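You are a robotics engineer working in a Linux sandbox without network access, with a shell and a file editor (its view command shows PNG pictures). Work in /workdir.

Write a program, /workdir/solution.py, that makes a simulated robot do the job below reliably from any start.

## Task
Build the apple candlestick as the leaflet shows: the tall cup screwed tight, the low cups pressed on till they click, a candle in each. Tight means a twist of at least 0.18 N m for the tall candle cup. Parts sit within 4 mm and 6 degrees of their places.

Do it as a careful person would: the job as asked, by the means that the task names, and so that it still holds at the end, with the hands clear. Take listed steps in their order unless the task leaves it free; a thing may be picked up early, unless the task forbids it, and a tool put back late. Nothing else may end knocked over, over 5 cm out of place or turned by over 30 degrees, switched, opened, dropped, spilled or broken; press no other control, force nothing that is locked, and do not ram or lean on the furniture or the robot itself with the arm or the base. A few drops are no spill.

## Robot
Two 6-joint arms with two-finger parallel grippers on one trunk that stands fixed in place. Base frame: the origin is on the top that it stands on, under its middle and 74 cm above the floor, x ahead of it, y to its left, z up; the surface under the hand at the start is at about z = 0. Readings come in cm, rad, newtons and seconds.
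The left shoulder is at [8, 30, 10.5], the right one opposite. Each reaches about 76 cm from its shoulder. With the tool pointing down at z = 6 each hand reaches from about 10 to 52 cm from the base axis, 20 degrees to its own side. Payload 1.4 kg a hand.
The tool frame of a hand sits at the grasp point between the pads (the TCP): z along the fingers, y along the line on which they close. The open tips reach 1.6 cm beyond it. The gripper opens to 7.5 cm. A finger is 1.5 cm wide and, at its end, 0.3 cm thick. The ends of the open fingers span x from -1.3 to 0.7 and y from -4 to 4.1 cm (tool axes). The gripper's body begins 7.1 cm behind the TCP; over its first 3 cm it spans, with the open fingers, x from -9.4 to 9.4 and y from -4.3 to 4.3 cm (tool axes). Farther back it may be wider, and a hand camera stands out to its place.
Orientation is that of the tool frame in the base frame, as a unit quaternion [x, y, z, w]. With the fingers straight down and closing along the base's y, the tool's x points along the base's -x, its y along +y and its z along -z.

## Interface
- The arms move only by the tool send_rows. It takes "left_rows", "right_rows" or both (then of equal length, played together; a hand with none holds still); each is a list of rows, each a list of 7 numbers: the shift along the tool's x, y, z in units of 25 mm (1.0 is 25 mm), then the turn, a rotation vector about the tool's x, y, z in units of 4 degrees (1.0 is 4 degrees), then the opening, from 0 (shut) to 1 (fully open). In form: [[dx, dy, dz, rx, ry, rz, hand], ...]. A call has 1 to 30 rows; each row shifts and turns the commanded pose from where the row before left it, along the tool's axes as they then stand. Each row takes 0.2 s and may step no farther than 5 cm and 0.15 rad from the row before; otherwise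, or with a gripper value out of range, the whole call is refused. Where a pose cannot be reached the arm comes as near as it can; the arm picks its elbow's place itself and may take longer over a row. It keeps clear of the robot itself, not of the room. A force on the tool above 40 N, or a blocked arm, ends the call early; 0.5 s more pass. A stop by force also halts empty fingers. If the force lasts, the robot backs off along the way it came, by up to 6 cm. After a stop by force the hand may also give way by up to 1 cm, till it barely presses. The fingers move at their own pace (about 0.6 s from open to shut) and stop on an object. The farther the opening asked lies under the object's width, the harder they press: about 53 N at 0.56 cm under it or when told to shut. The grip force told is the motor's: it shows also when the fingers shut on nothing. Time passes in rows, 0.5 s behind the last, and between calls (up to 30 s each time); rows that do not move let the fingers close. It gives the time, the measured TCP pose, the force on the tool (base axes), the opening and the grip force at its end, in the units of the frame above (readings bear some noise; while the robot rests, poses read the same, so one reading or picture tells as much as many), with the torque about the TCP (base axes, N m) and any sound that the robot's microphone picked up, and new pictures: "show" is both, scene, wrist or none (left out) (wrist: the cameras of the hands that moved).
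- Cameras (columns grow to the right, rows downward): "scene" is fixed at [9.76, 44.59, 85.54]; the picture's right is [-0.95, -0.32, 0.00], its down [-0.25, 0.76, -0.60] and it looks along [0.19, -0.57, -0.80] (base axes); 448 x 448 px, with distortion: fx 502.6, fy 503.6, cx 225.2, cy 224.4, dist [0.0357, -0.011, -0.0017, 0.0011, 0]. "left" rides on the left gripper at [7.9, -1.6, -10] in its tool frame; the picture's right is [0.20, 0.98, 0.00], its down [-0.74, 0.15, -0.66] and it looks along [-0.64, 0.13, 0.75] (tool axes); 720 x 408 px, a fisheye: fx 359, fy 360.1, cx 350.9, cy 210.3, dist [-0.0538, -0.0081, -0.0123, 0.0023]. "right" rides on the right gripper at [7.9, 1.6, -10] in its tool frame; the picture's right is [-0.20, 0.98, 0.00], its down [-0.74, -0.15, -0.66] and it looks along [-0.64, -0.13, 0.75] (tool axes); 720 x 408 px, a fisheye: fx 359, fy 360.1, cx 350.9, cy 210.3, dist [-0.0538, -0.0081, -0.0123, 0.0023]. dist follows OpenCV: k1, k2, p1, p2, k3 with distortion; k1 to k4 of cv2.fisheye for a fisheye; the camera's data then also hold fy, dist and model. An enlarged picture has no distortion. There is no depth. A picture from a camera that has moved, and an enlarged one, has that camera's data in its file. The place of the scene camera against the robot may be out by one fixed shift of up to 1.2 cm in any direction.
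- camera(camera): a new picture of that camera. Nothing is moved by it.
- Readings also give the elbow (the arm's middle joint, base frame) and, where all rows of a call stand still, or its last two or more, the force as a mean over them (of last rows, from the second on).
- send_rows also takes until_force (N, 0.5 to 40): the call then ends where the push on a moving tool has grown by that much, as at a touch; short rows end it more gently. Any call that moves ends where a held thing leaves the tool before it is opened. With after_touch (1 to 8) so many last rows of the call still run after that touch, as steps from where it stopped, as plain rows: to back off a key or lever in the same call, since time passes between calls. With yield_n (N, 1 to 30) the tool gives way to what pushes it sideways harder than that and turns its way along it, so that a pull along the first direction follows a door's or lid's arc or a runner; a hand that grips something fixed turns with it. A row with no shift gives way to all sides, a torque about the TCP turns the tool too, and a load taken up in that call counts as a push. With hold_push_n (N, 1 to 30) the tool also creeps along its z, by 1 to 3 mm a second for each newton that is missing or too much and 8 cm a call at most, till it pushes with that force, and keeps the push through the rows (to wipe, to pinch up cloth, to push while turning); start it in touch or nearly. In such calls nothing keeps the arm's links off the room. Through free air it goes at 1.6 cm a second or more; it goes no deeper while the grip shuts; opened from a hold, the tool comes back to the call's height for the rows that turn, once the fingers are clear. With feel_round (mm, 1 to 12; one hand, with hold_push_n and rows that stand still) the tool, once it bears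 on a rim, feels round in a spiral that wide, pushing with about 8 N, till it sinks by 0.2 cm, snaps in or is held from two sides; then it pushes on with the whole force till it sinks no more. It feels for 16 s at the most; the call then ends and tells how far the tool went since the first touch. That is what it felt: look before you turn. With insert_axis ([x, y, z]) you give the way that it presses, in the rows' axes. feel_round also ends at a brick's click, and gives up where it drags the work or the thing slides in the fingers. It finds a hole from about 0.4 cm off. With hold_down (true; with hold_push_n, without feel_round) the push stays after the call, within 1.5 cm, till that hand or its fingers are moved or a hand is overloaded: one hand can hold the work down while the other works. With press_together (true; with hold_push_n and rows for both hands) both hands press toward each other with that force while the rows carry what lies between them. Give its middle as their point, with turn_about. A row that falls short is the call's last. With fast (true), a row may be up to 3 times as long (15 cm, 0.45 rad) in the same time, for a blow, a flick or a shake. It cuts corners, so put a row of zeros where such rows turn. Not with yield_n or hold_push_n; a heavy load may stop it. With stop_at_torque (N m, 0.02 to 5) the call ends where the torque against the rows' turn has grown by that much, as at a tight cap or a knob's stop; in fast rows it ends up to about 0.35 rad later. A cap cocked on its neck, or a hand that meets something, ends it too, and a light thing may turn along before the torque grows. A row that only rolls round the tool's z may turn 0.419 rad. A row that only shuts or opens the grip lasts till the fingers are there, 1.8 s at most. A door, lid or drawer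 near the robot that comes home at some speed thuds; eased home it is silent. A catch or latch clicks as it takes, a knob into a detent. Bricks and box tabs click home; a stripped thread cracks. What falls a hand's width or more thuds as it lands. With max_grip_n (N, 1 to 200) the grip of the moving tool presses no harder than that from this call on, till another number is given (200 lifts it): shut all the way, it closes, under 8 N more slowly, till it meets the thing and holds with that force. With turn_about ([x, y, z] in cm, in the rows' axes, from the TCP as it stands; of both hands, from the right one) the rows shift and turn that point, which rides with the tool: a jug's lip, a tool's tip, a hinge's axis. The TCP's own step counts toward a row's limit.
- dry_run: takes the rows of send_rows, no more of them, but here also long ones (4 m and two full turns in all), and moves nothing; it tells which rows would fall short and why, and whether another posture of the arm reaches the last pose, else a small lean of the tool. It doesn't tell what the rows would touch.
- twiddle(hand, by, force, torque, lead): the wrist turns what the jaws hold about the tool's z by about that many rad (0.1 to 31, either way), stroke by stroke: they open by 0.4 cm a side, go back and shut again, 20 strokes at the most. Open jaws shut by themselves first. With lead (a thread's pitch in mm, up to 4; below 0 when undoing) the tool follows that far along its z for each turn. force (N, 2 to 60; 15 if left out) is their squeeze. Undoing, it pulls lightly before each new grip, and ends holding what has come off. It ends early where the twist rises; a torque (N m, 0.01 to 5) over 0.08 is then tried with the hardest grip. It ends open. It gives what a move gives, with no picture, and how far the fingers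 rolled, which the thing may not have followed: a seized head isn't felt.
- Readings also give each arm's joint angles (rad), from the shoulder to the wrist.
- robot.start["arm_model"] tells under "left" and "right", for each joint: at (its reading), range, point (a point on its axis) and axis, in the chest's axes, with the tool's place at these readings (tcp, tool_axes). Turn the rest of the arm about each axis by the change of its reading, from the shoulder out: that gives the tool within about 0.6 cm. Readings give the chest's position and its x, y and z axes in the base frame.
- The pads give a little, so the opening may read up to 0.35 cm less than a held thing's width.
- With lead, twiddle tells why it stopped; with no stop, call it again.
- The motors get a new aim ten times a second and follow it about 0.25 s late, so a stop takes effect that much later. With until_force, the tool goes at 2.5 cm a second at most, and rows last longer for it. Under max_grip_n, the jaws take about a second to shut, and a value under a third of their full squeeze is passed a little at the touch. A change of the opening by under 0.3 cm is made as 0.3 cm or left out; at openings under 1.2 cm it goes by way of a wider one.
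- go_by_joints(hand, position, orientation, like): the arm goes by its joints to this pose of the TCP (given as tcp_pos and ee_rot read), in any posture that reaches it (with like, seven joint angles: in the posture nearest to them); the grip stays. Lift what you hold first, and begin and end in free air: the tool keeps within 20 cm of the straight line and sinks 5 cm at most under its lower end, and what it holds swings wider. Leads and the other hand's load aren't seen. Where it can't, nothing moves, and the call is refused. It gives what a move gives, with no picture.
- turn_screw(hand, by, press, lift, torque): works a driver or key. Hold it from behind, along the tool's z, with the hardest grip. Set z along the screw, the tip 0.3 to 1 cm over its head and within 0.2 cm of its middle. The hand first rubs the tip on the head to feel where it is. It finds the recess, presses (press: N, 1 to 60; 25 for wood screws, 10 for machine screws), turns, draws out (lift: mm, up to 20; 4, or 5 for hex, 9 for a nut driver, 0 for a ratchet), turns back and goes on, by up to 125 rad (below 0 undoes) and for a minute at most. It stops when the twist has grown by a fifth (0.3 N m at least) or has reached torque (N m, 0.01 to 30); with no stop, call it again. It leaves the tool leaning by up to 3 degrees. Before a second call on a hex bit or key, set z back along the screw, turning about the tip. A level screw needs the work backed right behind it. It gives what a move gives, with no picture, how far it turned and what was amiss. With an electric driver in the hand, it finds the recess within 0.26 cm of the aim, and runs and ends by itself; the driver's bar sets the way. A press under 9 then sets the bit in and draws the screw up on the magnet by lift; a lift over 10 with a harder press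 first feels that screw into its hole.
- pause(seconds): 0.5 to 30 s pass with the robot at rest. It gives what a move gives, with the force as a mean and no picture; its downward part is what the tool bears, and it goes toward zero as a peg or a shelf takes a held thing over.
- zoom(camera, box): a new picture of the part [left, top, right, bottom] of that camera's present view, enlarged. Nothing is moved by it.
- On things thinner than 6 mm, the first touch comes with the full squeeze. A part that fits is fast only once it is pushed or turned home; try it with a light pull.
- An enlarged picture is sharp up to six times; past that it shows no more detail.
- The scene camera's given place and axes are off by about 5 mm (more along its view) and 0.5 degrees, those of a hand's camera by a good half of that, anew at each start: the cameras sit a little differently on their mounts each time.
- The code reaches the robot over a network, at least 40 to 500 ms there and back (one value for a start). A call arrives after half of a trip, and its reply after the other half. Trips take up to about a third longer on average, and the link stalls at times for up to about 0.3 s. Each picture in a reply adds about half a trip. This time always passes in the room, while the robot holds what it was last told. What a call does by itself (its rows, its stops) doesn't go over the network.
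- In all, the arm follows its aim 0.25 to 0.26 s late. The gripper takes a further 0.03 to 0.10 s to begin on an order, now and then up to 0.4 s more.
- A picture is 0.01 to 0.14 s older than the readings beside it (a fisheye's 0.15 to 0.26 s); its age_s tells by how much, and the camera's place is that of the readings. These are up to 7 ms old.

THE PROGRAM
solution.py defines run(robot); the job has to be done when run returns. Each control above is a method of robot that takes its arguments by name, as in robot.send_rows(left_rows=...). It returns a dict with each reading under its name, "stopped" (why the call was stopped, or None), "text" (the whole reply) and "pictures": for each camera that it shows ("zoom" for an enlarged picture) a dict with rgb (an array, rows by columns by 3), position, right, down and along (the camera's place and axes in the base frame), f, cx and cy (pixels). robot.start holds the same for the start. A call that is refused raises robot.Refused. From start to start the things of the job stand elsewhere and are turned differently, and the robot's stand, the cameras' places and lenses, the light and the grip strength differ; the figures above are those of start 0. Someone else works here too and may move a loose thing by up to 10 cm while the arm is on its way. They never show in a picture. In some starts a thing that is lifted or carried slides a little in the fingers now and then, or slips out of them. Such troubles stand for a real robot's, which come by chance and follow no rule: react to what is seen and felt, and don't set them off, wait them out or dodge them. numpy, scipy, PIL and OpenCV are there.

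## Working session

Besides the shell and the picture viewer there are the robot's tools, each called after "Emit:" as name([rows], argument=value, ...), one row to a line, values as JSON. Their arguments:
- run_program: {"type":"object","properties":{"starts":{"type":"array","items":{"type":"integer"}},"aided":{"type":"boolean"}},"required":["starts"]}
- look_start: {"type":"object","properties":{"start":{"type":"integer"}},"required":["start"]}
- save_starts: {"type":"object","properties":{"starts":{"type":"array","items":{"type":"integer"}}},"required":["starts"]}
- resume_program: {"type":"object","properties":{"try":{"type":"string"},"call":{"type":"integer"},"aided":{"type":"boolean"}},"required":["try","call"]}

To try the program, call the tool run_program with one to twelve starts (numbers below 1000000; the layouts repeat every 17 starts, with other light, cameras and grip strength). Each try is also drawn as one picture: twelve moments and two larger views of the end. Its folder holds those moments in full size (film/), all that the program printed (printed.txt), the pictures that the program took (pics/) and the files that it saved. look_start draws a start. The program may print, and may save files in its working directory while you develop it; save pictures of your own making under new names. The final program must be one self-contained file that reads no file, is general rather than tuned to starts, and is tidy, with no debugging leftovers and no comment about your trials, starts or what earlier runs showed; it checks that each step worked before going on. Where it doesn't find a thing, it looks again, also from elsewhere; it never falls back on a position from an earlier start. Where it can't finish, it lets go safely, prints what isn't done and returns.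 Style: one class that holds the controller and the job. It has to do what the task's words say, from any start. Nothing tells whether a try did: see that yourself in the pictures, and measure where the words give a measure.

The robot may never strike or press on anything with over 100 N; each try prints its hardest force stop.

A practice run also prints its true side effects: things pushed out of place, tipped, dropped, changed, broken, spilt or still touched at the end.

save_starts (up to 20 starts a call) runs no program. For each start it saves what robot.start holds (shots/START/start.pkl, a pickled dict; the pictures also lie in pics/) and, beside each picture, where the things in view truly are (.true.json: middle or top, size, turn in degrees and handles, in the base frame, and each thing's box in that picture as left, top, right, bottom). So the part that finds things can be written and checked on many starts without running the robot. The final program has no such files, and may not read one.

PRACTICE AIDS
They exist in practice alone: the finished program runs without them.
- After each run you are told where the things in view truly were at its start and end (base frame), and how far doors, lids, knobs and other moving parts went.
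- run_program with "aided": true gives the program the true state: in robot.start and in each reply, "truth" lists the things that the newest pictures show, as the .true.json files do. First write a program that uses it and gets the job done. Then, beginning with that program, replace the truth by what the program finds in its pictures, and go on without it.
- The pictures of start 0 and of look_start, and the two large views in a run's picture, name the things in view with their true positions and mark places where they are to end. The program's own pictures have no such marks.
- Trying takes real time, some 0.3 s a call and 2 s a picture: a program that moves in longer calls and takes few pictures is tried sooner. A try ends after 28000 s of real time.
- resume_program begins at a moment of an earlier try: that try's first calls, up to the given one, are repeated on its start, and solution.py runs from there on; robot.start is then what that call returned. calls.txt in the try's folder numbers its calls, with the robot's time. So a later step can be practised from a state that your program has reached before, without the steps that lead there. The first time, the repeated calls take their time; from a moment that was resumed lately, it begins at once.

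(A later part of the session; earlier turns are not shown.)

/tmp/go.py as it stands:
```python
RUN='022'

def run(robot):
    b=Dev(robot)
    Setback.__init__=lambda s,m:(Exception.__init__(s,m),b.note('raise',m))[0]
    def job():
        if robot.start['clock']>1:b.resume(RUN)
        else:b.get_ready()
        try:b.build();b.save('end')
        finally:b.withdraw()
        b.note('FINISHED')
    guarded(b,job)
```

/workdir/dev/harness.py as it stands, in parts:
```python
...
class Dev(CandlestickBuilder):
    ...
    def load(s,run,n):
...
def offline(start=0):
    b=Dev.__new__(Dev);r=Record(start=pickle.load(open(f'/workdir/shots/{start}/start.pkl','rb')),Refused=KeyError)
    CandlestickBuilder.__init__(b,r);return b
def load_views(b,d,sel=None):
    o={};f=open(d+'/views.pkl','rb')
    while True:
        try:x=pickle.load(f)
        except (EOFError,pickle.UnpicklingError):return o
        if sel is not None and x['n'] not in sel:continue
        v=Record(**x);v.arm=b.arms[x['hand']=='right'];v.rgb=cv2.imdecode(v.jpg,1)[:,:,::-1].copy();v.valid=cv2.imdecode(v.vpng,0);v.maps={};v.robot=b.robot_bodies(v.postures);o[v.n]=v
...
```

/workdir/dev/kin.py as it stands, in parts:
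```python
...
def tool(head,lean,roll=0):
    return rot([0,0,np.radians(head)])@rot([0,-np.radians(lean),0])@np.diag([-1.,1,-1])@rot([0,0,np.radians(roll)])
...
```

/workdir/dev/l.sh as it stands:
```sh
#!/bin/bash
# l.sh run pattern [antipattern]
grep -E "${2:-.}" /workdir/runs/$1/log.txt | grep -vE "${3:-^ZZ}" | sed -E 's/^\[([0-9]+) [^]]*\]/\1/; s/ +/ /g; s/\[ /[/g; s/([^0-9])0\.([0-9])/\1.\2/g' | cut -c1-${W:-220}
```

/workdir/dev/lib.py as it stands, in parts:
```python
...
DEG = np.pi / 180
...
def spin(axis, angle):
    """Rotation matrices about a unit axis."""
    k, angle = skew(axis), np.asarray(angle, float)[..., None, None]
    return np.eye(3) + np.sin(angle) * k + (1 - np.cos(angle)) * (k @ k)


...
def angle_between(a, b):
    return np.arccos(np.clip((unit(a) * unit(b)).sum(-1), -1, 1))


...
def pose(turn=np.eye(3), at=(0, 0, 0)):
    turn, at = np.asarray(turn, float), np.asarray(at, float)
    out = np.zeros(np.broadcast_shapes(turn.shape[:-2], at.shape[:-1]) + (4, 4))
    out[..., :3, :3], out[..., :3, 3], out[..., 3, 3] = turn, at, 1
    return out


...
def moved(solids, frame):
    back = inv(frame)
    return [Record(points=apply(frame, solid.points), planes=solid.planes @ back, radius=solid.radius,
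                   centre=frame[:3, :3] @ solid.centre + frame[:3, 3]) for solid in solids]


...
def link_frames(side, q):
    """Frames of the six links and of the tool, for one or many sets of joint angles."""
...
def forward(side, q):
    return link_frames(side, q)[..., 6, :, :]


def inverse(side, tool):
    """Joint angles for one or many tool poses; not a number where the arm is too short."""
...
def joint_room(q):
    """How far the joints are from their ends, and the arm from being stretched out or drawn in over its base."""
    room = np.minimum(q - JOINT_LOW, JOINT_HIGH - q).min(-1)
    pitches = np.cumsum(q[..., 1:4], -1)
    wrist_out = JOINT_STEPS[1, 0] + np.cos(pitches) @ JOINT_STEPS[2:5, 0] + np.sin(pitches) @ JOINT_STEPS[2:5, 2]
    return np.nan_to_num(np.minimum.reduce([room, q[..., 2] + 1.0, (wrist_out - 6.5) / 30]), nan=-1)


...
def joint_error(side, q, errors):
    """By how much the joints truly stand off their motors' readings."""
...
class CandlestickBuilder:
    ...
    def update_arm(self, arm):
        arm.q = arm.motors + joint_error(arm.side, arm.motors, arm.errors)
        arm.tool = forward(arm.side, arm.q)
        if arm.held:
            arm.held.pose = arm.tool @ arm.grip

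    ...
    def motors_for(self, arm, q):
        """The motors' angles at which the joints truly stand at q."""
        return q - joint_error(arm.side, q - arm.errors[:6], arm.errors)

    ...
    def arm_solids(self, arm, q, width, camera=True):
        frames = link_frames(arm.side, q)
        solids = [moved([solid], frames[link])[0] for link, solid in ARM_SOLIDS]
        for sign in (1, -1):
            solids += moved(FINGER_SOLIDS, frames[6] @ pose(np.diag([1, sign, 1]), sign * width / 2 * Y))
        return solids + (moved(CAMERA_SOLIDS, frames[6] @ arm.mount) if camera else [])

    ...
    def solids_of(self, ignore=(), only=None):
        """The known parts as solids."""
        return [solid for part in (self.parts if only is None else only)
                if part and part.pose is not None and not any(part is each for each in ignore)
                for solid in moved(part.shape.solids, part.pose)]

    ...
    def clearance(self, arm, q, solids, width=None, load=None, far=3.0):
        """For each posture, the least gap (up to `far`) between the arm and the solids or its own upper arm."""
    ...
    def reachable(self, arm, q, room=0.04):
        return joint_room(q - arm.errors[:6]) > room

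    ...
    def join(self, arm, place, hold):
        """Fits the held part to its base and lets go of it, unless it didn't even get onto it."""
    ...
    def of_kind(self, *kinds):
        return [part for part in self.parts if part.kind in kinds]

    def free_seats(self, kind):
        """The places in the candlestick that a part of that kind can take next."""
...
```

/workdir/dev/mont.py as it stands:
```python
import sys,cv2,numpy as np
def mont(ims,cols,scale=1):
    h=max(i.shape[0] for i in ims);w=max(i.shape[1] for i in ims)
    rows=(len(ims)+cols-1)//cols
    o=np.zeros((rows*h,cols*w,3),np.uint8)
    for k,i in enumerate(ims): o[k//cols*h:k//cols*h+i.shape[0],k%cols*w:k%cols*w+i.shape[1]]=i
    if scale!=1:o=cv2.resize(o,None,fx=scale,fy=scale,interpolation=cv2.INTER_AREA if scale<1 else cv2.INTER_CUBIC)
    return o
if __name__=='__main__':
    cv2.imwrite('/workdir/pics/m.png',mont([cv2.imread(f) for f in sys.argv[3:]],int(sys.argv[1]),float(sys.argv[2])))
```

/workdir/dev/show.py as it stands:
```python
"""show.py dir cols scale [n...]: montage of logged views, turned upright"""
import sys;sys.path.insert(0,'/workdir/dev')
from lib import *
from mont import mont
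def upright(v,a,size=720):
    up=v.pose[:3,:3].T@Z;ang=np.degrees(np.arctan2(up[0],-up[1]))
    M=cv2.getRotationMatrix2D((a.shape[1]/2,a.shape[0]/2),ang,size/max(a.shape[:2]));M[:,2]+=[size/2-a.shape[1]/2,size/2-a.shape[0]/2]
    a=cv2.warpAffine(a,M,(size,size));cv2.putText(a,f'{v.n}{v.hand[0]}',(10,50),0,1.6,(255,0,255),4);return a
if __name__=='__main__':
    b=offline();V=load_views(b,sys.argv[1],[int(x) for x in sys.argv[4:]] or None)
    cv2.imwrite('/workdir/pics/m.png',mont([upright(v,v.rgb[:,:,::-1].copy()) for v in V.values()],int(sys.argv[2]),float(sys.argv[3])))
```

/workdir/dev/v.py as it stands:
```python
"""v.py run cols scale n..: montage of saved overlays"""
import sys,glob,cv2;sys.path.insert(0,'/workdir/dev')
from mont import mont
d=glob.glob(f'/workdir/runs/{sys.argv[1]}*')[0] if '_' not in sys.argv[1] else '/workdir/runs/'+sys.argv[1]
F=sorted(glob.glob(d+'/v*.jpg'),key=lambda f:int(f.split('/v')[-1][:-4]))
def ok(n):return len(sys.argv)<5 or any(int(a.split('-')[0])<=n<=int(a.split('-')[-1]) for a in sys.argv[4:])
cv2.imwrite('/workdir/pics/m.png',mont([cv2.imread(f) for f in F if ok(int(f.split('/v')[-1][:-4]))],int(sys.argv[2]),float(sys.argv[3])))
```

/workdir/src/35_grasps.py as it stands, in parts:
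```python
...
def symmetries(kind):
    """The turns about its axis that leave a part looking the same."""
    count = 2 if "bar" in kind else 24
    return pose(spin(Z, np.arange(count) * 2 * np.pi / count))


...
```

```bash
cd /workdir; cat dev/harness.py; cat dev/go.py; ls runs/025_start33 | head -30; sed -n 298,304p runs/025_start33/calls.txt | cut -c1-300; cat src/10_kinematics.py src/15_robot_shape.py
```

```text
import pickle,time,traceback,os,sys
np.set_printoptions(precision=2,suppress=True,linewidth=200)
def _f(x):
    if isinstance(x,(float,np.floating)):return f'{x:.2f}'
    if isinstance(x,(tuple,list)):return '('+' '.join(_f(y) for y in x)+')'
    return str(x)
class Proxy:
    def __init__(s,robot,owner,n=0): s.r=robot;s.o=owner;s.n=n;s.Refused=robot.Refused;s.start=robot.start;s.clock=0;s.truth=robot.start.get('truth')
    def __getattr__(s,name):
        f=getattr(s.r,name)
        def g(**k):
            s.n+=1
            try:r=f(**k)
            except s.Refused as e:s.o.note('  REFUSED',name,e);raise
            s.clock=r.get('clock',s.clock);s.truth=r.get('truth',s.truth)
            for t in r['text'].split('\n'):
                if not t.startswith(('left_','right_','chest','clock','taken','stops so far')) and 'joints allow' not in t and 'times; it has' not in t: s.o.note('  TEXT',t)
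            return r
        return g
class Dev(CandlestickBuilder):
    out=None;nview=0
    def __init__(s,robot):
        s.t0=time.time();s.out=open('log.txt','w',buffering=1);s.vf=open('views.pkl','wb')
        if not {'left','right'}<=set(robot.start.get('pictures',{})): robot.start['pictures']=pickle.load(open('/workdir/shots/0/start.pkl','rb'))['pictures']
        super().__init__(Proxy(robot,s))
    def note(s,*a):
        if s.out is None: print(*map(_f,a))
        else: print(f'[{s.robot.n} {s.robot.clock:.0f}s {time.time()-s.t0:.0f}r]',*map(_f,a),file=s.out)
    def make_view(s,*a):
        v=super().make_view(*a)
        if s.out is not None:
            v.n=s.robot.n
            d={k:x for k,x in vars(v).items() if k not in('arm','robot','maps','rgb','valid')};d['hand']=v.arm.name
            d['jpg']=cv2.imencode('.jpg',v.rgb[:,:,::-1],[cv2.IMWRITE_JPEG_QUALITY,96,cv2.IMWRITE_JPEG_SAMPLING_FACTOR,cv2.IMWRITE_JPEG_SAMPLING_FACTOR_444])[1];d['vpng']=cv2.imencode('.png',v.valid)[1]
            d['parts']=[(p.kind,p.pose.copy()) for p in s.parts if p.pose is not None]
            pickle.dump(d,s.vf);s.vf.flush()
        return v
    def draw(s,views,parts,screens=()):
        if s.out is None:return
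        for v in views:
            im=v.rgb[:,:,::-1].copy()
            for p in parts:
                oth=[x for q in parts if q is not p for x in moved(q.shape.solids,q.pose)]
                P,_,rim,_=visible_outline(v,p,oth+list(screens))
                for x in project(v,P)[0]:cv2.circle(im,tuple(int(t) for t in x*8),12,(255,0,255) if p is parts[0] else (255,255,0),-1,cv2.LINE_AA,3)
            cv2.imwrite(f'v{v.n}.jpg',upright(v,im))
    def save(s,tag=''):
        s.clock=s.robot.clock;d={k:x for k,x in vars(s).items() if k not in('robot','out','vf','t0')}
        L=[vars(a).pop('lookouts') for a in s.arms];pickle.dump(d,open(f's{s.robot.n}.pkl','wb'))
        for a,l in zip(s.arms,L):a.lookouts=l
        s.note('SAVED',tag)
    def load(s,run,n):
        vars(s).update(pickle.load(open(f'/workdir/runs/{run}/s{n}.pkl','rb')));s.robot.n=n
        for p in s.parts:
            p.shape=SHAPES[p.kind]
            for k,x in vars(make_part(p.kind,None)).items():vars(p).setdefault(k,x)
            if p.done and not p.place:
                z={'low cup':1.6,'candle':p.base.shape.height-2}.get(p.kind) or STACK[p.kind];at=z*Z
                if p.kind=='low cup':at=min(SHAPES[p.base.kind].pegs,key=lambda g:norm(apply(p.base.pose,[g])-p.pose[:3,3]))
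                p.place=make_place(p.base.pose@pose(at=at),p.base,1)
        for a in s.arms:s.list_lookouts(a)
        if s.out:s.read(s.robot.start)
    def resume(s,run):
        import glob;best=[]
        for f in glob.glob(f'/workdir/runs/{run}_start*/s[0-9]*.pkl'):
            d=pickle.load(open(f,'rb'))
            best.append((sum(norm(forward(a.side,a.motors)[:3,3]-s.robot.start[a.name+'_tcp_pos']) for a in d['arms'])+abs(d.get('clock',s.robot.start['clock'])-s.robot.start['clock'])*1e-3,f))
        e,f=min(best);s.load(f.split('/')[-2],int(f.split('/')[-1][1:-4]));s.note('resumed',f,e)
    def drift(s,a):
        at=forward(a.side,a.motors)[:3,3];c=a.motors-np.r_[a.force/100,a.torque]@jacobian(a.side,a.motors,at)/STIFFNESS
        return (c-a.command)/DEG,(forward(a.side,c)-forward(a.side,a.command))[:3,3]
    def yaws(s):
        T={t['name']:t for t in s.robot.truth or []}
        return [T[n]['yaw'] if n in T else None for n in('tall candle cup','candlestick foot','short candle arm')]
    def true(s,*names):
        s.note('TRUE',*[(t['name'],t['centre'],t['yaw'],t['tilt']) for t in s.robot.truth or [] if any(n in t['name'] for n in names)])
def upright(v,a,size=720):
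    up=v.pose[:3,:3].T@Z;ang=np.degrees(np.arctan2(up[0],-up[1]))
    M=cv2.getRotationMatrix2D((a.shape[1]/2,a.shape[0]/2),ang,size/max(a.shape[:2]));M[:,2]+=[size/2-a.shape[1]/2,size/2-a.shape[0]/2]
    a=cv2.warpAffine(a,M,(size,size));cv2.putText(a,f'{v.n}{v.arm.name[0]}',(10,50),0,1.6,(255,0,255),4);return a
def offline(start=0):
    b=Dev.__new__(Dev);r=Record(start=pickle.load(open(f'/workdir/shots/{start}/start.pkl','rb')),Refused=KeyError)
    CandlestickBuilder.__init__(b,r);return b
def load_views(b,d,sel=None):
    o={};f=open(d+'/views.pkl','rb')
    while True:
        try:x=pickle.load(f)
        except (EOFError,pickle.UnpicklingError):return o
        if sel is not None and x['n'] not in sel:continue
        v=Record(**x);v.arm=b.arms[x['hand']=='right'];v.rgb=cv2.imdecode(v.jpg,1)[:,:,::-1].copy();v.valid=cv2.imdecode(v.vpng,0);v.maps={};v.robot=b.robot_bodies(v.postures);o[v.n]=v
def guarded(b,f):
    try:f()
    except Exception:
        b.note(traceback.format_exc());print(traceback.format_exc()[-600:])
    b.out.close();b.vf.close()

def run(robot):
    b=Dev(robot)
    Setback.__init__=lambda s,m:(Exception.__init__(s,m),b.note('raise',m))[0]
    def job():
        if robot.start['clock']>1:b.resume(RUN)
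        else:b.get_ready()
        try:b.build();b.save('end')
        finally:b.withdraw()
        b.note('FINISHED')
    guarded(b,job)
calls.txt
film
film.png
log.txt
pics
printed.txt
s111.pkl
s158.pkl
s214.pkl
s259.pkl
s58.pkl
solution.py
v108.jpg
v111.jpg
v117.jpg
v119.jpg
v124.jpg
v128.jpg
v131.jpg
v132.jpg
v137.jpg
v138.jpg
v155.jpg
v158.jpg
v163.jpg
v165.jpg
v170.jpg
v172.jpg
v178.jpg
v183.jpg
298 853.0 s send_rows
299 855.5 s send_rows
300 857.9 s send_rows
301 860.4 s send_rows
302 862.5 s send_rows
303 864.4 s send_rows
304 865.7 s send_rows
# ---------------------------------------------------------------- the arms' kinematics

SIDE = {"left": 1, "right": -1}
JOINT_AXES = np.array([Z, Y, Y, Y, -Z, X])
JOINT_STEPS = np.array([[6, 0, 10.5], [2, 0, 0], [0, 0, 26.4], [24.5, 0, 6], [7.4, 0, 0], [0, 0, 0]])
TOOL = pose([[0, 0, 1], [0, 1, 0], [-1, 0, 0]], [16.63, 0, -4.4])
JOINT_LOW = np.array([-2.55, -1.536, -1.536, -1.536, -1.536, -2.059])
JOINT_HIGH = np.array([2.55, 2.059, 1.483, 1.536, 1.536, 2.059])
STIFFNESS = np.array([80, 80, 80, 10, 10, 10])
FRICTION_LAG = np.array([0.30, 0.52, 0.48, 0.42, 0.40, 0.42]) * DEG
LINK_MASSES = [(1, 1.3, [0, 0, 13]), (2, 1.0, [12, 0, 5]), (3, 0.85, [6.7, 0, 0]), (5, 0.7, [8, 0, 0])]

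# An arm's errors: six joint offsets, the give of its large and of its small joints under load
# (rad per N m), and the turn and shift of its camera on the mount.
ERROR_MEAN = np.array([0] * 6 + [0.0015, 0.002] + [0] * 6)
ERROR_SPREAD = np.array([0.04, 0.01, 0.02, 0.06, 0.06, 0.06, 0.0005, 0.004] + [0.005] * 3 + [0.35] * 3)
JOINT_PLAY = np.array([0.15, 0.05, 0.05, 0.12, 0.15, 0.12]) * DEG


def link_frames(side, q):
    """Frames of the six links and of the tool, for one or many sets of joint angles."""
    q = np.asarray(q, float)
    steps = pose(spin(JOINT_AXES, q), JOINT_STEPS)
    frames = [pose(at=[0, 30 * side, 0]) @ steps[..., 0, :, :]]
    for k in range(1, 6):
        frames.append(frames[-1] @ steps[..., k, :, :])
    return np.stack(frames + [frames[-1] @ TOOL], axis=-3)


def forward(side, q):
    return link_frames(side, q)[..., 6, :, :]


def inverse(side, tool):
    """Joint angles for one or many tool poses; not a number where the arm is too short."""
    wrist = tool @ inv(TOOL)
    at = wrist[..., :3, 3] - JOINT_STEPS[0] - [0, 30 * side, 0]
    swing = heading(at)
    turn = spin(Z, -swing) @ wrist[..., :3, :3]
    pitch = wrap(np.arctan2(-turn[..., 2, 0], turn[..., 0, 0]) - 2) + 2
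    yaw = -np.arcsin(np.clip(turn[..., 1, 0], -1, 1))
    roll = np.arctan2(-turn[..., 1, 2], turn[..., 1, 1])
    out = norm(at[..., :2], axis=-1) - JOINT_STEPS[1, 0] - JOINT_STEPS[4, 0] * np.cos(pitch)
    up = at[..., 2] + JOINT_STEPS[4, 0] * np.sin(pitch)
    upper, fore, span = JOINT_STEPS[2, 2], norm(JOINT_STEPS[3]), np.hypot(out, up)
    cosine = (upper ** 2 + span ** 2 - fore ** 2) / (2 * upper * span)
    shoulder = np.arctan2(out, up) - np.arccos(np.where(abs(cosine) < 1, cosine, np.nan))
    reach = (np.arctan2(upper * np.cos(shoulder) - up, out - upper * np.sin(shoulder))
             + np.arctan2(JOINT_STEPS[3, 2], JOINT_STEPS[3, 0]))
    return np.stack([swing, shoulder, reach - shoulder, pitch - reach, yaw, roll], axis=-1)


def joint_room(q):
    """How far the joints are from their ends, and the arm from being stretched out or drawn in over its base."""
    room = np.minimum(q - JOINT_LOW, JOINT_HIGH - q).min(-1)
    pitches = np.cumsum(q[..., 1:4], -1)
    wrist_out = JOINT_STEPS[1, 0] + np.cos(pitches) @ JOINT_STEPS[2:5, 0] + np.sin(pitches) @ JOINT_STEPS[2:5, 2]
    return np.nan_to_num(np.minimum.reduce([room, q[..., 2] + 1.0, (wrist_out - 6.5) / 30]), nan=-1)


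def jacobian(side, q, point):
    """The motion of a point of the tool (cm) and the tool's turn, for each joint's turn."""
    frames = link_frames(side, q)[..., :6, :, :]
    axes = (frames[..., :3, :3] @ JOINT_AXES[:, :, None])[..., 0]
    lever = np.asarray(point)[..., None, :] - frames[..., :3, 3]
    return np.swapaxes(np.concatenate([np.cross(axes, lever), axes], -1), -1, -2)


def joint_error(side, q, errors):
    """By how much the joints truly stand off their motors' readings."""
    frames = link_frames(side, q)
    axes = (frames[..., :6, :3, :3] @ JOINT_AXES[:, :, None])[..., 0]
    load = 0
    for link, mass, centre in LINK_MASSES:
        lever = apply(frames[..., link, :, :], [centre]) - frames[..., :6, :3, 3]
        load = load + (np.cross(lever, -0.098 * mass * Z) * axes).sum(-1) * (np.arange(6) <= link)
    return errors[..., :6] + np.repeat(errors[..., 6:8], 3, axis=-1) * load


def camera_mount(nominal, errors):
    return nominal @ pose(rot(errors[..., 8:11]), errors[..., 11:14])


def leaning(towards, lean, roll=0):
    """Tool axes with the fingers tipped from straight down towards a heading, then rolled."""
    return spin(Z, towards) @ spin(-Y, lean) @ np.diag([-1, 1, -1]) @ spin(Z, roll)


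CAMERA_MOUNT = {"left": pose(rot(np.array([-0.5995, -0.4885, 1.3038])), [7.9, -1.6, -10]),
                "right": pose(rot(np.array([-0.5148, -0.6330, 1.6897])), [7.9, 1.6, -10])}
PARK = np.array([-0.4, -0.6, 0.1, 1.3, 0, 0])
REST = np.array([-0.4, 0.1, 0.2, 0.7, 0, 0])
SURVEY = np.array([
    [-0.43, -0.29, 0.04, 1.32, -0.10, -0.75], [-0.32, -0.85, 0.45, 1.00, -0.58, -1.74],
    [0.57, -0.34, 0.40, 1.25, 0.87, -1.79], [1.01, 0.04, 0.09, 1.30, 0.83, -1.80],
    [1.19, 0.19, -0.04, 1.23, 1.13, -1.89], [0.93, -0.63, 0.53, 1.37, 1.04, -1.43],
    [1.02, -0.78, 0.41, 1.34, 0.40, -0.97], [1.17, 0.06, -0.30, 1.36, 0.13, -0.07],
    [0.81, -0.06, -0.30, 1.38, 0.32, 1.49], [0.25, 0.14, -0.07, 1.39, -0.79, 1.44],
    [-0.18, -0.61, 0.52, 1.33, -1.04, 1.42], [0.51, -0.74, 0.43, 1.14, 0.16, 1.30]])

# The robot's shape: as solids (link, solid) for what it hides, and as balls for what it might touch.
ARM_SOLIDS = [(0, turned([(5.5, -10.5), (5.5, 4)], 8)), (1, turned([(5, 0), (5, 30)], 8)),
              (2, box([-3, -4, -3], [28, 4, 10])), (3, box([-3, -4, -3], [11, 4, 9])),
              (4, box([-4, -3, -3], [8, 3, 3])), (6, box([-9.9, -4.3, -8.8], [0.7, 4.3, -6.3])),
              (6, box([-9.7, -2.2, -11], [-7, 2.2, -8.8]))]
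CAMERA_SOLIDS = [box([-1.3, -1.3, -3.6], [1.3, 1.3, -0.5])]
FINGER_SOLIDS = [
    convex([[x, y, z] for back, thick, z in [(-0.6, 0.3, 1.6), (-3.3, 0.85, -1.2)]
            for x in (back, 0.65) for y in (0, thick)]),
    convex([[x, y, z] for back, thick, z in [(-3.3, 0.85, -1.2), (-6.3, 2.1, -4.1)]
            for x in (back, 0.65) for y in (0, thick)]),
    convex([[x, y, z] for back, thick, z in [(-6.3, 2.1, -4.1), (-9.4, 2.6, -5.3), (-9.4, 2.6, -7)]
            for x in (back, 0.65) for y in (0, thick)])]
STAND = ([box([-40, -90, -9], [100, 90, 0])] + moved([turned([(6.3, 0), (6.3, 12), (8, 60)])], pose(at=[-1, 0, 0]))
         + [box([2.3, 30 * side - 10.5, 0], [9.7, 30 * side + 10.5, 2]) for side in SIDE.values()])


def balls(start, end, count):
    return np.linspace(start, end, count)


ARM_BALLS = np.vstack([balls([1, 0, 0, 8, 6], [1, 0, 0, 26.4, 6], 4),
                       balls([2, 3, 0, 6, 5.5], [2, 24.5, 0, 6, 5.5], 6),
                       balls([3, 0, 0, 0, 5.5], [3, 7.4, 0, 6, 5.5], 3),
                       balls([4, -1, 0, 0, 4], [4, 5.5, 0, 0, 3.2], 4),
                       balls([6, -0.4, -3.4, -7.5, 1.5], [6, -0.4, 3.4, -7.5, 1.5], 5),
                       balls([6, -8.5, -3, -8.2, 2.3], [6, -8.5, 3, -8.2, 2.3], 3),
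                       balls([6, -1, 0, -12.2, 1], [6, 7, 0, -11.7, 2], 5)])
CAMERA_BALLS = balls([0, 0, -1.5, 2.5], [0, 0, -2.7, 2.5], 2)
FINGER_BALLS = np.vstack([balls([0.4, 0.15, 1.35, 0.25], [0.2, 0.42, -1.2, 0.5], 5),
                          balls([-0.5, 0.15, 1.35, 0.25], [-2.7, 0.42, -1.2, 0.5], 6),
                          balls([0.1, 0.6, -2.1, 0.7], [-0.4, 1.3, -5.8, 1.5], 4),
                          balls([-3.3, 0.6, -2.1, 0.7], [-5.9, 1.2, -5.3, 1.4], 4),
                          balls([-3, 1.3, -5.8, 1.5], [-8.3, 1.3, -6.2, 1.5], 2),
                          balls([-0.7, 0.3, 0, 0.35], [-2.3, 0.9, -3.4, 1.0], 4)])
```

```bash
cd /workdir/dev; export OMP_NUM_THREADS=1 OPENBLAS_NUM_THREADS=1; cat > g4.py <<'E'
from rect import *
b=offline(6); b.robot.n=0; b.load('025_start33',259)
V=load_views(b,'/workdir/runs/025_start33',sel=range(283,360))
for n,v in V.items():
    print(n,v.arm.name,[p[0] for p in v.postures])
v=V[293] if V[293].arm.name=='right' else V[292]
a=b.arms[1]
m=v.postures[1][0];q=m+joint_error(a.side,m,a.errors);T=forward(a.side,q)
cup=dict(v.parts)['tall cup'];c=cup[:3,3]
print('err',a.errors[:6]/DEG, 'lean',angle_between(T[:3,2],-Z)/DEG)
for ang in range(0,105,5):
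    R=pose(at=c)@pose(spin(Z,-ang*DEG))@pose(at=-c)
    qq=inverse(a.side,R@T);mm=b.motors_for(a,qq)
    fr=link_frames(a.side,mm)
    print(ang,mm,joint_room(mm).round(3), b.clearance(a,qq,b.solids_of([b.of_kind('tall cup')[0]])+b.furniture,2.5), b.clearance(a,qq,b.arm_solids(b.arms[0],V[307].postures[0][0],0),2.5,far=15))
E
python3 g4.py; python3 v.py 025_start33 4 0.4 297 307 333 346
```

```text
285 left [array([-0.04, -0.59,  0.89,  0.94,  0.99, -0.68]), array([ 0.55, -0.13,  0.68, -0.55, -0.71,  0.02])]
286 right [array([-0.04, -0.59,  0.89,  0.94,  0.99, -0.68]), array([ 0.55, -0.13,  0.68, -0.55, -0.71,  0.02])]
288 right [array([-0.04, -0.59,  0.89,  0.94,  0.99, -0.68]), array([ 0.57, -0.13,  0.69, -0.55, -0.7 ,  0.  ])]
289 left [array([-0.04, -0.59,  0.89,  0.94,  0.99, -0.68]), array([ 0.57, -0.13,  0.69, -0.55, -0.7 ,  0.  ])]
292 right [array([-0.04, -0.59,  0.89,  0.94,  0.99, -0.68]), array([ 0.56, -0.12,  0.74, -0.62, -0.7 , -0.  ])]
293 left [array([-0.04, -0.59,  0.89,  0.94,  0.99, -0.68]), array([ 0.56, -0.12,  0.74, -0.62, -0.7 , -0.  ])]
297 left [array([ 0.12,  0.14,  0.87,  1.07,  1.34, -0.63]), array([ 0.56, -0.12,  0.74, -0.62, -0.7 , -0.  ])]
307 right [array([ 0.12,  0.14,  0.87,  1.06,  1.34, -0.63]), array([ 0.57, -0.13,  0.74, -0.61, -0.69, -0.02])]
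320 right [array([ 0.12,  0.14,  0.87,  1.07,  1.34, -0.63]), array([ 0.57, -0.11,  0.73, -0.62, -0.69, -0.01])]
333 right [array([ 0.12,  0.14,  0.87,  1.07,  1.34, -0.62]), array([ 0.57, -0.1 ,  0.73, -0.62, -0.69, -0.01])]
346 right [array([ 0.12,  0.14,  0.87,  1.07,  1.34, -0.63]), array([ 0.58, -0.11,  0.74, -0.63, -0.69, -0.01])]
354 left [array([ 0.06,  0.57, -0.09,  1.14,  1.36, -1.69]), array([-0.38, -0.59,  0.07,  1.21,  0.02,  0.05])]
357 left [array([-0.01, -0.43,  0.79,  0.11,  1.33, -0.66]), array([-0.38, -0.59,  0.07,  1.22,  0.02,  0.05])]
err [-1.47 -0.85  1.03  4.3  -1.05 -2.87] lean 85.38553531872029
0 [ 0.56 -0.12  0.74 -0.62 -0.71  0.  ] 0.743 [1.71] [12.98]
5 [ 0.6  -0.16  0.77 -0.63 -0.58  0.02] 0.709 [2.52] [12.81]
10 [ 0.65 -0.19  0.8  -0.63 -0.45  0.03] 0.682 [2.54] [12.86]
15 [ 0.7  -0.21  0.82 -0.63 -0.31  0.04] 0.662 [2.54] [12.92]
20 [ 0.75 -0.23  0.83 -0.63 -0.17  0.06] 0.649 [2.54] [12.99]
25 [ 0.8  -0.24  0.84 -0.63 -0.03  0.07] 0.642 [2.54] [12.63]
30 [ 0.86 -0.23  0.84 -0.63  0.11  0.08] 0.643 [2.54] [11.75]
35 [ 0.91 -0.23  0.83 -0.63  0.25  0.09] 0.65 [2.21] [10.91]
40 [ 0.97 -0.21  0.82 -0.63  0.39  0.1 ] 0.664 [1.37] [10.54]
45 [ 1.01 -0.18  0.8  -0.63  0.53  0.12] 0.685 [1.77] [10.17]
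50 [ 1.06 -0.15  0.77 -0.62  0.66  0.13] 0.713 [2.08] [9.44]
55 [ 1.1  -0.12  0.74 -0.61  0.78  0.15] 0.748 [2.31] [8.7]
60 [ 1.13 -0.08  0.69 -0.6   0.9   0.17] 0.633 [2.43] [7.98]
65 [ 1.16 -0.03  0.65 -0.57  1.02  0.2 ] 0.519 [2.47] [7.26]
70 [ 1.18  0.01  0.59 -0.53  1.13  0.23] 0.41 [2.41] [6.56]
75 [ 1.2   0.06  0.53 -0.46  1.23  0.29] 0.307 [2.25] [5.96]
80 [ 1.21  0.11  0.45 -0.35  1.33  0.37] 0.21 [2.] [6.22]
85 [ 1.22  0.16  0.34 -0.13  1.42  0.55] 0.121 [1.66] [5.52]
90 [1.23 0.27 0.11 0.42 1.49 0.97] 0.047 [1.49] [4.47]
95 [ 1.23  0.6  -0.42  1.59  1.51  1.94] -0.05 [2.33] [2.68]
100 [ 1.22  0.87 -0.78  2.32  1.45  2.58] -0.78 [2.42] [2.42]
```

```bash
cd /workdir; W=150 dev/l.sh 025_start17 "raise|SETB|TEXT|REFUS|regrip|confirm|gripped|plan|SAVED|inspect|align|review" | awk '$1>=480' | head -40
```

```text
702 confirm tall cup .64 .52 [.1 .05 .08] [.47 .36 5.66]
716 align [.45 .47 .46 .59] [.21 .24 -.02] [-.16 .02 -3.42]
716 aligned
716 SAVED low cup
723 inspect low cup [.79 .79] [-.22 -.02 -.01] tilt .73
723 plan low cup right cost 2.89 from [31.39 -15.03 2.79] lean 40.00 to [43.16 -3.78 15.41] 3.20 2.70
730 gripped 2.56 2.70
733 raise there is no place for the low cup
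733 SETBACK there is no place for the low cup
735 raise there is no place for the low cup
735 SETBACK there is no place for the low cup
737 raise there is no place for the low cup
737 SETBACK there is no place for the low cup
739 raise there is no place for the low cup
739 SETBACK there is no place for the low cup
741 raise there is no place for the low cup
741 SETBACK there is no place for the low cup
743 raise there is no place for the low cup
743 SETBACK there is no place for the low cup
745 raise there is no place for the low cup
745 SETBACK there is no place for the low cup
747 raise there is no place for the low cup
747 SETBACK there is no place for the low cup
749 raise there is no place for the low cup
749 SETBACK there is no place for the low cup
751 raise there is no place for the low cup
751 SETBACK there is no place for the low cup
753 raise there is no place for the low cup
753 SETBACK there is no place for the low cup
755 raise there is no place for the low cup
755 SETBACK there is no place for the low cup
757 raise there is no place for the low cup
757 SETBACK there is no place for the low cup
759 raise there is no place for the low cup
759 SETBACK there is no place for the low cup
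761 raise there is no place for the low cup
761 SETBACK there is no place for the low cup
763 raise there is no place for the low cup
763 SETBACK there is no place for the low cup
765 raise there is no place for the low cup
```

```bash
cd /workdir; W=150 dev/l.sh 025_start23 "SETB|TEXT|REFUS|regrip|confirm|gripped|plan|SAVED|inspect|align|review|Error" | awk '$1>=480' | uniq -c -f1 | head -40
```

```text
      1 717 TEXT stopped in row 4 (right hand): the held thing left the tool; the commanded pose is now the measured one
      1 730 confirm tall cup .62 .58 [-.05 -.08 .01] [.01 .65 3.41]
      1 730 regrip tall cup
      1 740 gripped 2.62 2.70
      1 807 confirm tall cup .66 .54 [.01 .07 .01] [.2 -.02 1.97]
      1 821 align [.47 .55 .52 .58] [.4 -.19 .2 ] [.11 .15 -5.25]
      1 821 aligned
      1 821 SAVED low cup
      1 828 inspect low cup [.82 .62] [-.02 .05 .06] tilt 49.68
      1 828 plan low cup right cost 2.92 from [24.59 -26.51 1.81] lean 45.00 to [39.64 5.48 15.87] 3.20 2.70
      1 835 gripped 2.58 2.70
      1 865 TEXT heard: snap
      1 877 confirm low cup .62 .53 [-.01 -.04 .03] [-.43 -.28 1.04]
      1 877 SAVED low cup
      1 881 inspect low cup [.83 .84] [.1 -.16 -.07] tilt .74
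      1 881 plan low cup left cost 3.64 from [44.11 -4.18 2.85] lean 35.00 to [34.91 15.25 9.77] 3.20 2.70
      1 891 gripped 2.58 2.70
      1 925 TEXT heard: snap
      1 936 confirm low cup .63 .60 [.02 -.02 .03] [-.56 .06 1.85]
      1 936 SAVED low cup
      1 943 inspect low cup [.76 .83] [-.07 .09 .03] tilt .35
      1 943 plan low cup left cost 8.34 from [32.24 -4.11 3.01] lean 45.00 to [32. -1.96 9.47] .90 2.70
      1 955 gripped 2.58 2.70
     39 959 SETBACK there is no place for the low cup
```

```bash
cd /workdir/dev; export OMP_NUM_THREADS=1 OPENBLAS_NUM_THREADS=1; cat ../src/35_grasps.py; W=170 ./l.sh 025_start17 "." | awk '$1>=723 && $1<=735'; W=170 ./l.sh 025_start23 "." | awk '$1>=943 && $1<=961'; cat > g4.py <<'E'
from rect import *
for run,s,n in(('025_start17',716,735),('025_start23',936,961)):
    b=offline(6); b.robot.n=0; b.load(run,s)
    V=load_views(b,'/workdir/runs/'+run,sel=[n]);v=V[n];a=v.arm
    for e,(m,w,_) in zip(b.arms,v.postures): e.motors,e.width=m,w;b.update_arm(e)
    P=min([p for k,p in v.parts if k=='low cup'],key=lambda p:norm((p-a.tool)[:3,3]))
    print('tool in cup',(inv(P)@a.tool)[:3,3],'lean',angle_between(a.tool[:3,2],-P[:3,2])/DEG,'side',a.tool[:3,1]@P[:3,2]/DEG,a.width)
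    seat=b.free_seats('low cup')[0];part=min(b.of_kind('low cup'),key=lambda p:norm((p.pose-P)[:3,3]))
    tools=seat.pose@symmetries('low cup')@inv(P)@a.tool;q=inverse(a.side,tools);ok=b.reachable(a,q)
    print(ok.sum());q=q[ok]
    for nm,S in(('own',moved(part.shape.solids,seat.pose)),('bases',b.solids_of(only=seat.bases)),('things',b.furniture[1:]+b.solids_of([part,b.board,*seat.bases]))):
        print(nm,b.clearance(a,q,S,a.width+1.2))
E
python3 g4.py
```

```text
# ---------------------------------------------------------------- ways to hold the parts

def symmetries(kind):
    """The turns about its axis that leave a part looking the same."""
    count = 2 if "bar" in kind else 24
    return pose(spin(Z, np.arange(count) * 2 * np.pi / count))


@lru_cache(None)
def grasps_for(kind):
    """Tool poses in the part's frame, each with the part's width there and how much it is disliked."""
    found, height = [], SHAPES[kind].height

    def add(leans, width, dislike, level=None, lowest=None, along=0.0, depth=0.7):
        for lean in np.array(leans) * DEG:
            turn, pad = leaning(0, lean), np.array([-0.05, 0, depth])
            hangs = -((FINGER_SOLIDS[0].points - pad) @ turn[2]).min()
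            contact = [along, 0, lowest + hangs if level is None else level]
            found.append((pose(turn, contact - turn @ pad), width, dislike))

    if "bead" in kind:
        add(range(-180, 180, 6), 5.4, 0, level=2.7, depth=0.2)
    elif "bar" in kind:
        for along, dislike in ((0, 0), (-2.2, 0.2), (-4, 0.8)):
            add(range(-30, 61, 3), 2.8, dislike, lowest=0.3, along=along)
        for (roll, width, back), lean in product([(90, 1.6, 1.1), (180, 2.8, 1.2), (270, 1.6, 1.1)], (-20, 0, 20, 40)):
            found.append((pose(spin(X, roll * DEG), 0.8 * Z) @ pose(leaning(0, lean * DEG), back * Z), width, 1))
    elif "cup" in kind:
        add(range(-50, 101, 5), 2.7, 0, lowest=height - 1.75)
        add(range(-180, 180, 10), 3.7, 3, level=height - 2.15, depth=0.5)
    else:
        for level, dislike in ((7.8, 0), (6.5, 0.1), (5.2, 0.3)):
            add(range(-30, 101, 6), 2.0, dislike, level=level, depth=0.3)
        add(range(-90, 121, 10), 2.0, 1, level=6.5, depth=1.0)
    if "cup" in kind or "bead" in kind:
        found += [(pose(spin(X, side * np.pi / 2), height / 2 * Z) @ pose(at=-0.4 * Z), height, 5) for side in (1, -1)]
    tools, widths, dislikes = map(np.array, zip(*found))
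    return Record(tools=tools, widths=widths, dislikes=dislikes)


def resting_turns(kind):
    """The ways to set a part down for a new grasp: its turn, how far it falls and how much that is disliked."""
    if "bar" in kind:
        return [(spin(Z, swing * DEG) @ spin(X, roll * DEG), 1.0 if roll else 0, 1.5 if roll else 0)
                for roll in (0, 40, -40, 105, -105) for swing in range(0, 180, 45)]
    lying = {"tall cup": 75, "low cup": 105, "candle": 90}.get(kind, 102)
    turns = [(turn, 0, 1.5) for turn in spin(Z, np.arange(0, 360, 45) * DEG) @ spin(Y, lying * DEG)]
    return turns + [(np.eye(3), 0, 0.5 * (kind == "candle"))]


723 inspect low cup [.79 .79] [-.22 -.02 -.01] tilt .73
723 plan low cup right cost 2.89 from [31.39 -15.03 2.79] lean 40.00 to [43.16 -3.78 15.41] 3.20 2.70
726 track (low cup .83 [.83] [185] [-.23 .06 -.01] [.11 .12 .12])
727 settle [-.22 -.04 -.12]
728 track (low cup .80 [.8] [172] [-.01 .01 -.04] [-.03 .04 -.05])
729 settle [-.1 -.12 -.05]
730 gripped 2.56 2.70
733 track (low cup .72 [.72] [113] [.12 -.04 .01] [-.7 -.19 .07])
733 raise there is no place for the low cup
733 SETBACK there is no place for the low cup
735 track (low cup .72 [.72] [113] [-.02 -0. .01] [.06 .02 .01])
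735 raise there is no place for the low cup
735 SETBACK there is no place for the low cup
943 inspect low cup [.76 .83] [-.07 .09 .03] tilt .35
943 plan low cup left cost 8.34 from [32.24 -4.11 3.01] lean 45.00 to [32. -1.96 9.47] .90 2.70
949 track (low cup .72 [.72] [161] [-.1 -.14 -.06] [.48 -.24 .1 ])
950 settle [-.22 -.11 .3 ]
951 track (low cup .83 [.83] [121] [.18 .18 .01] [-.01 .19 -.09])
952 settle [-.16 -.07 -.19]
953 settle [-.19 .03 -.23]
954 settle [-.06 .1 -.17]
955 gripped 2.58 2.70
959 track (low cup .86 [.86] [101] [.03 -.02 .1 ] [.63 -1.02 .07])
959 raise there is no place for the low cup
959 SETBACK there is no place for the low cup
961 track (low cup .87 [.87] [100] [0. .01 -.01] [-0. -.02 -.13])
961 raise there is no place for the low cup
961 SETBACK there is no place for the low cup
tool in cup [-0.68 -0.25  3.03] lean 39.59341959536015 side 0.6217799035934435 2.56
9
own [0.06 0.06 0.06 0.06 0.06 0.06 0.06 0.06 0.06]
bases [1.46 1.46 1.46 1.46 1.46 1.46 1.46 1.46 1.46]
things [0.34 1.12 0.4  0.33 0.08 0.4  1.05 1.32 1.66]
tool in cup [-0.08 -0.47  3.02] lean 43.81114051856504 side -0.38113370582064826 2.57
4
own [0.04 0.04 0.04 0.04]
bases [1.44 1.44 0.23 0.23]
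things [ 3.    2.96 -3.24 -3.17]
```

```bash
cd /workdir/dev; cat > tw.py <<'E'
import sys,re,glob
for d in sorted(glob.glob(f'/workdir/runs/{sys.argv[1]}_start*')):
    if len(sys.argv)>3 and d.split('start')[-1] not in sys.argv[3:]:continue
    seqs=[]
    for l in open(d+'/log.txt'):
        if '] yaws' in l: seqs.append([l.split('yaws')[1].strip()])
        m=re.match(r'\[(\d+) .*?\] turn (\d+) (\d+) (\S+) (\S+) \[(.*?)\] \[(.*?)\] ?(\S*) ?(\(.*\))?',l)
        if m: seqs[-1].append(m.groups())
    for s in seqs:
        near=[x for x in s[1:] if x[7]]
        print(d.split('/')[-1],s[0].replace('.00',''),'steps',len(s)-1,'near from',near[0][1] if near else None,'lvl0',s[1][4] if len(s)>1 else '', 'stroke',max([int(x[2]) for x in s[1:]]+[0]))
        print('   ',' '.join(f"{x[1]}:{x[3].replace('0.','.')}/{float(x[7] or 0):.1f}/{(x[8] or '').replace('.00','').strip('()').replace(' ',',')}" for x in s[1:][-int(sys.argv[2]):]))
E
python3 tw.py 025 13
```

```text
025_start17 (178 -90 -1) steps 160 near from 1096 lvl0 0.50 stroke 105
    1593:.03/-0.4/-155,-90,-1 1599:-.02/-0.4/-161,-90,-1 1605:-.01/-0.6/-167,-90,-1 1611:.02/-0.7/-172,-90,-1 1617:.07/-0.8/-178,-90,-2 1623:.07/-0.8/176,-90,-2 1629:.13/-0.9/171,-90,-2 1635:.11/-1.0/165,-90,-2 1641:.18/-1.0/160,-90,-2 1647:.27/-1.0/155,-90,-2 1653:.25/-1.1/150,-90,-2 1659:.35/-1.6/146,-90,-2 1665:.31/-3.5/142,-92,-4
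025_start22 (-115 -88 1) steps 161 near from 1076 lvl0 0.49 stroke 75
    1599:.48/-4.3/-162,-91,-2 1605:.36/-5.5/-163,-92,-3 1611:.47/-5.6/-163,-92,-3 1617:.15/-5.8/-164,-92,-3 1623:.19/-5.8/-164,-92,-4 1629:.21/-5.8/-164,-92,-4 1635:.26/-5.7/-164,-92,-4 1641:.14/-5.8/-165,-92,-4 1647:.14/-5.9/-165,-92,-4 1650:.15/-5.9/-165,-92,-4 1656:.33/-6.2/-165,-92,-4 1662:.43/-7.2/-166,-93,-5 1668:.58/-11.0/-170,-97,-9
025_start23 (-89 85 -5) steps 134 near from 1056 lvl0 0.49 stroke 75
    1431:.05/-0.1/-36,85,-5 1437:.10/-0.2/-42,85,-5 1443:.08/-0.2/-48,85,-5 1449:.08/-0.2/-54,85,-5 1455:.00/-0.3/-59,85,-5 1461:.08/-0.4/-66,85,-5 1467:.07/-0.5/-71,85,-5 1473:.10/-0.6/-77,85,-5 1479:.09/-1.0/-83,85,-6 1485:.06/-0.9/-89,85,-6 1491:.10/-0.9/-95,85,-6 1497:.19/-0.8/-101,85,-6 1500:.09/-0.9/-103,85,-6
025_start23 (-104 84 -6) steps 19 near from 6 lvl0 0.02 stroke 114
    42:.29/-1.3/-115,84,-6 48:.53/-1.3/-119,84,-6 54:.40/-1.4/-120,84,-7 60:.40/-1.6/-120,84,-7 66:.44/-1.6/-121,84,-7 72:.34/-1.7/-121,84,-7 78:.27/-1.7/-121,84,-7 84:.22/-1.7/-121,84,-7 90:.16/-1.8/-121,84,-7 96:.36/-2.0/-121,84,-7 102:.38/-3.2/-123,83,-8 108:.41/-4.0/-124,82,-9 114:.34/-5.1/-125,81,-10
025_start24 (152 -90 0) steps 157 near from 1076 lvl0 0.49 stroke 105
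    1560:.34/-1.2/119,-91,-2 1566:.55/-1.2/116,-91,-2 1572:.15/-1.1/116,-91,-2 1575:.08/-1.4/115,-91,-2 1581:.65/-1.3/115,-91,-2 1587:.58/-1.3/115,-91,-2 1593:.40/-1.4/114,-91,-2 1599:.31/-1.5/114,-91,-2 1605:.09/-1.4/114,-91,-2 1611:.08/-1.3/114,-91,-2 1617:.44/-1.5/114,-91,-2 1623:.73/-1.7/114,-91,-3 1629:.74/-5.3/109,-95,-6
025_start27 (-106 -89 0) steps 147 near from 1016 lvl0 0.47 stroke 90
    1482:.25/-0.7/-136,-90,-1 1488:.23/-0.8/-137,-90,-1 1494:.28/-0.9/-139,-90,-1 1500:.33/-1.3/-144,-90,-2 1506:.18/-2.6/-147,-91,-3 1512:.11/-2.6/-147,-91,-3 1518:-.06/-2.7/-147,-91,-3 1524:.02/-2.6/-147,-91,-3 1530:.11/-2.6/-148,-91,-3 1536:.37/-3.2/-148,-92,-3 1542:.39/-3.4/-149,-92,-4 1548:.31/-3.5/-149,-92,-4 1554:.62/-7.1/-153,-96,-7
025_start28 (-157 -90 0) steps 153 near from 1016 lvl0 0.47 stroke 30
    1452:.05/-2.4/-164,-90,-1 1458:.02/-2.4/-169,-90,-1 1464:.04/-2.4/-173,-90,-1 1470:-.04/-2.4/-174,-90,-1 1476:.17/-2.5/-179,-90,-1 1482:.09/-2.5/179,-90,-1 1488:.07/-2.6/179,-90,-2 1494:.11/-2.7/177,-90,-2 1500:.16/-2.8/172,-91,-2 1506:-.04/-3.0/172,-91,-2 1512:.31/-3.1/171,-91,-2 1518:.19/-5.0/167,-93,-4 1524:.28/-7.6/163,-95,-6
025_start30 (-89 -90 0) steps 160 near from 1050 lvl0 0.48 stroke 105
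    1566:.26/-1.3/-118,-90,-1 1572:.40/-1.4/-121,-91,-1 1575:.24/-1.5/-122,-91,-2 1581:.26/-1.6/-121,-91,-2 1587:.47/-1.7/-122,-91,-2 1593:.44/-1.8/-122,-91,-2 1599:.44/-1.8/-123,-91,-2 1605:.26/-1.9/-124,-91,-2 1611:.23/-1.9/-124,-91,-2 1617:.02/-1.9/-124,-91,-2 1623:.08/-1.9/-124,-91,-2 1629:.27/-3.2/-125,-92,-3 1635:.36/-4.5/-127,-94,-5
025_start33 (-106 -90 0) steps 20 near from None lvl0 0.51 stroke 90
    150:.07/0.0/ 170:.07/0.0/ 180:.05/0.0/ 200:.01/0.0/ 220:.04/0.0/ 240:.09/0.0/ 260:.12/0.0/ 270:.18/0.0/ 290:.05/0.0/ 310:.08/0.0/ 330:.11/0.0/ 350:.09/0.0/ 360:-.06/0.0/
```

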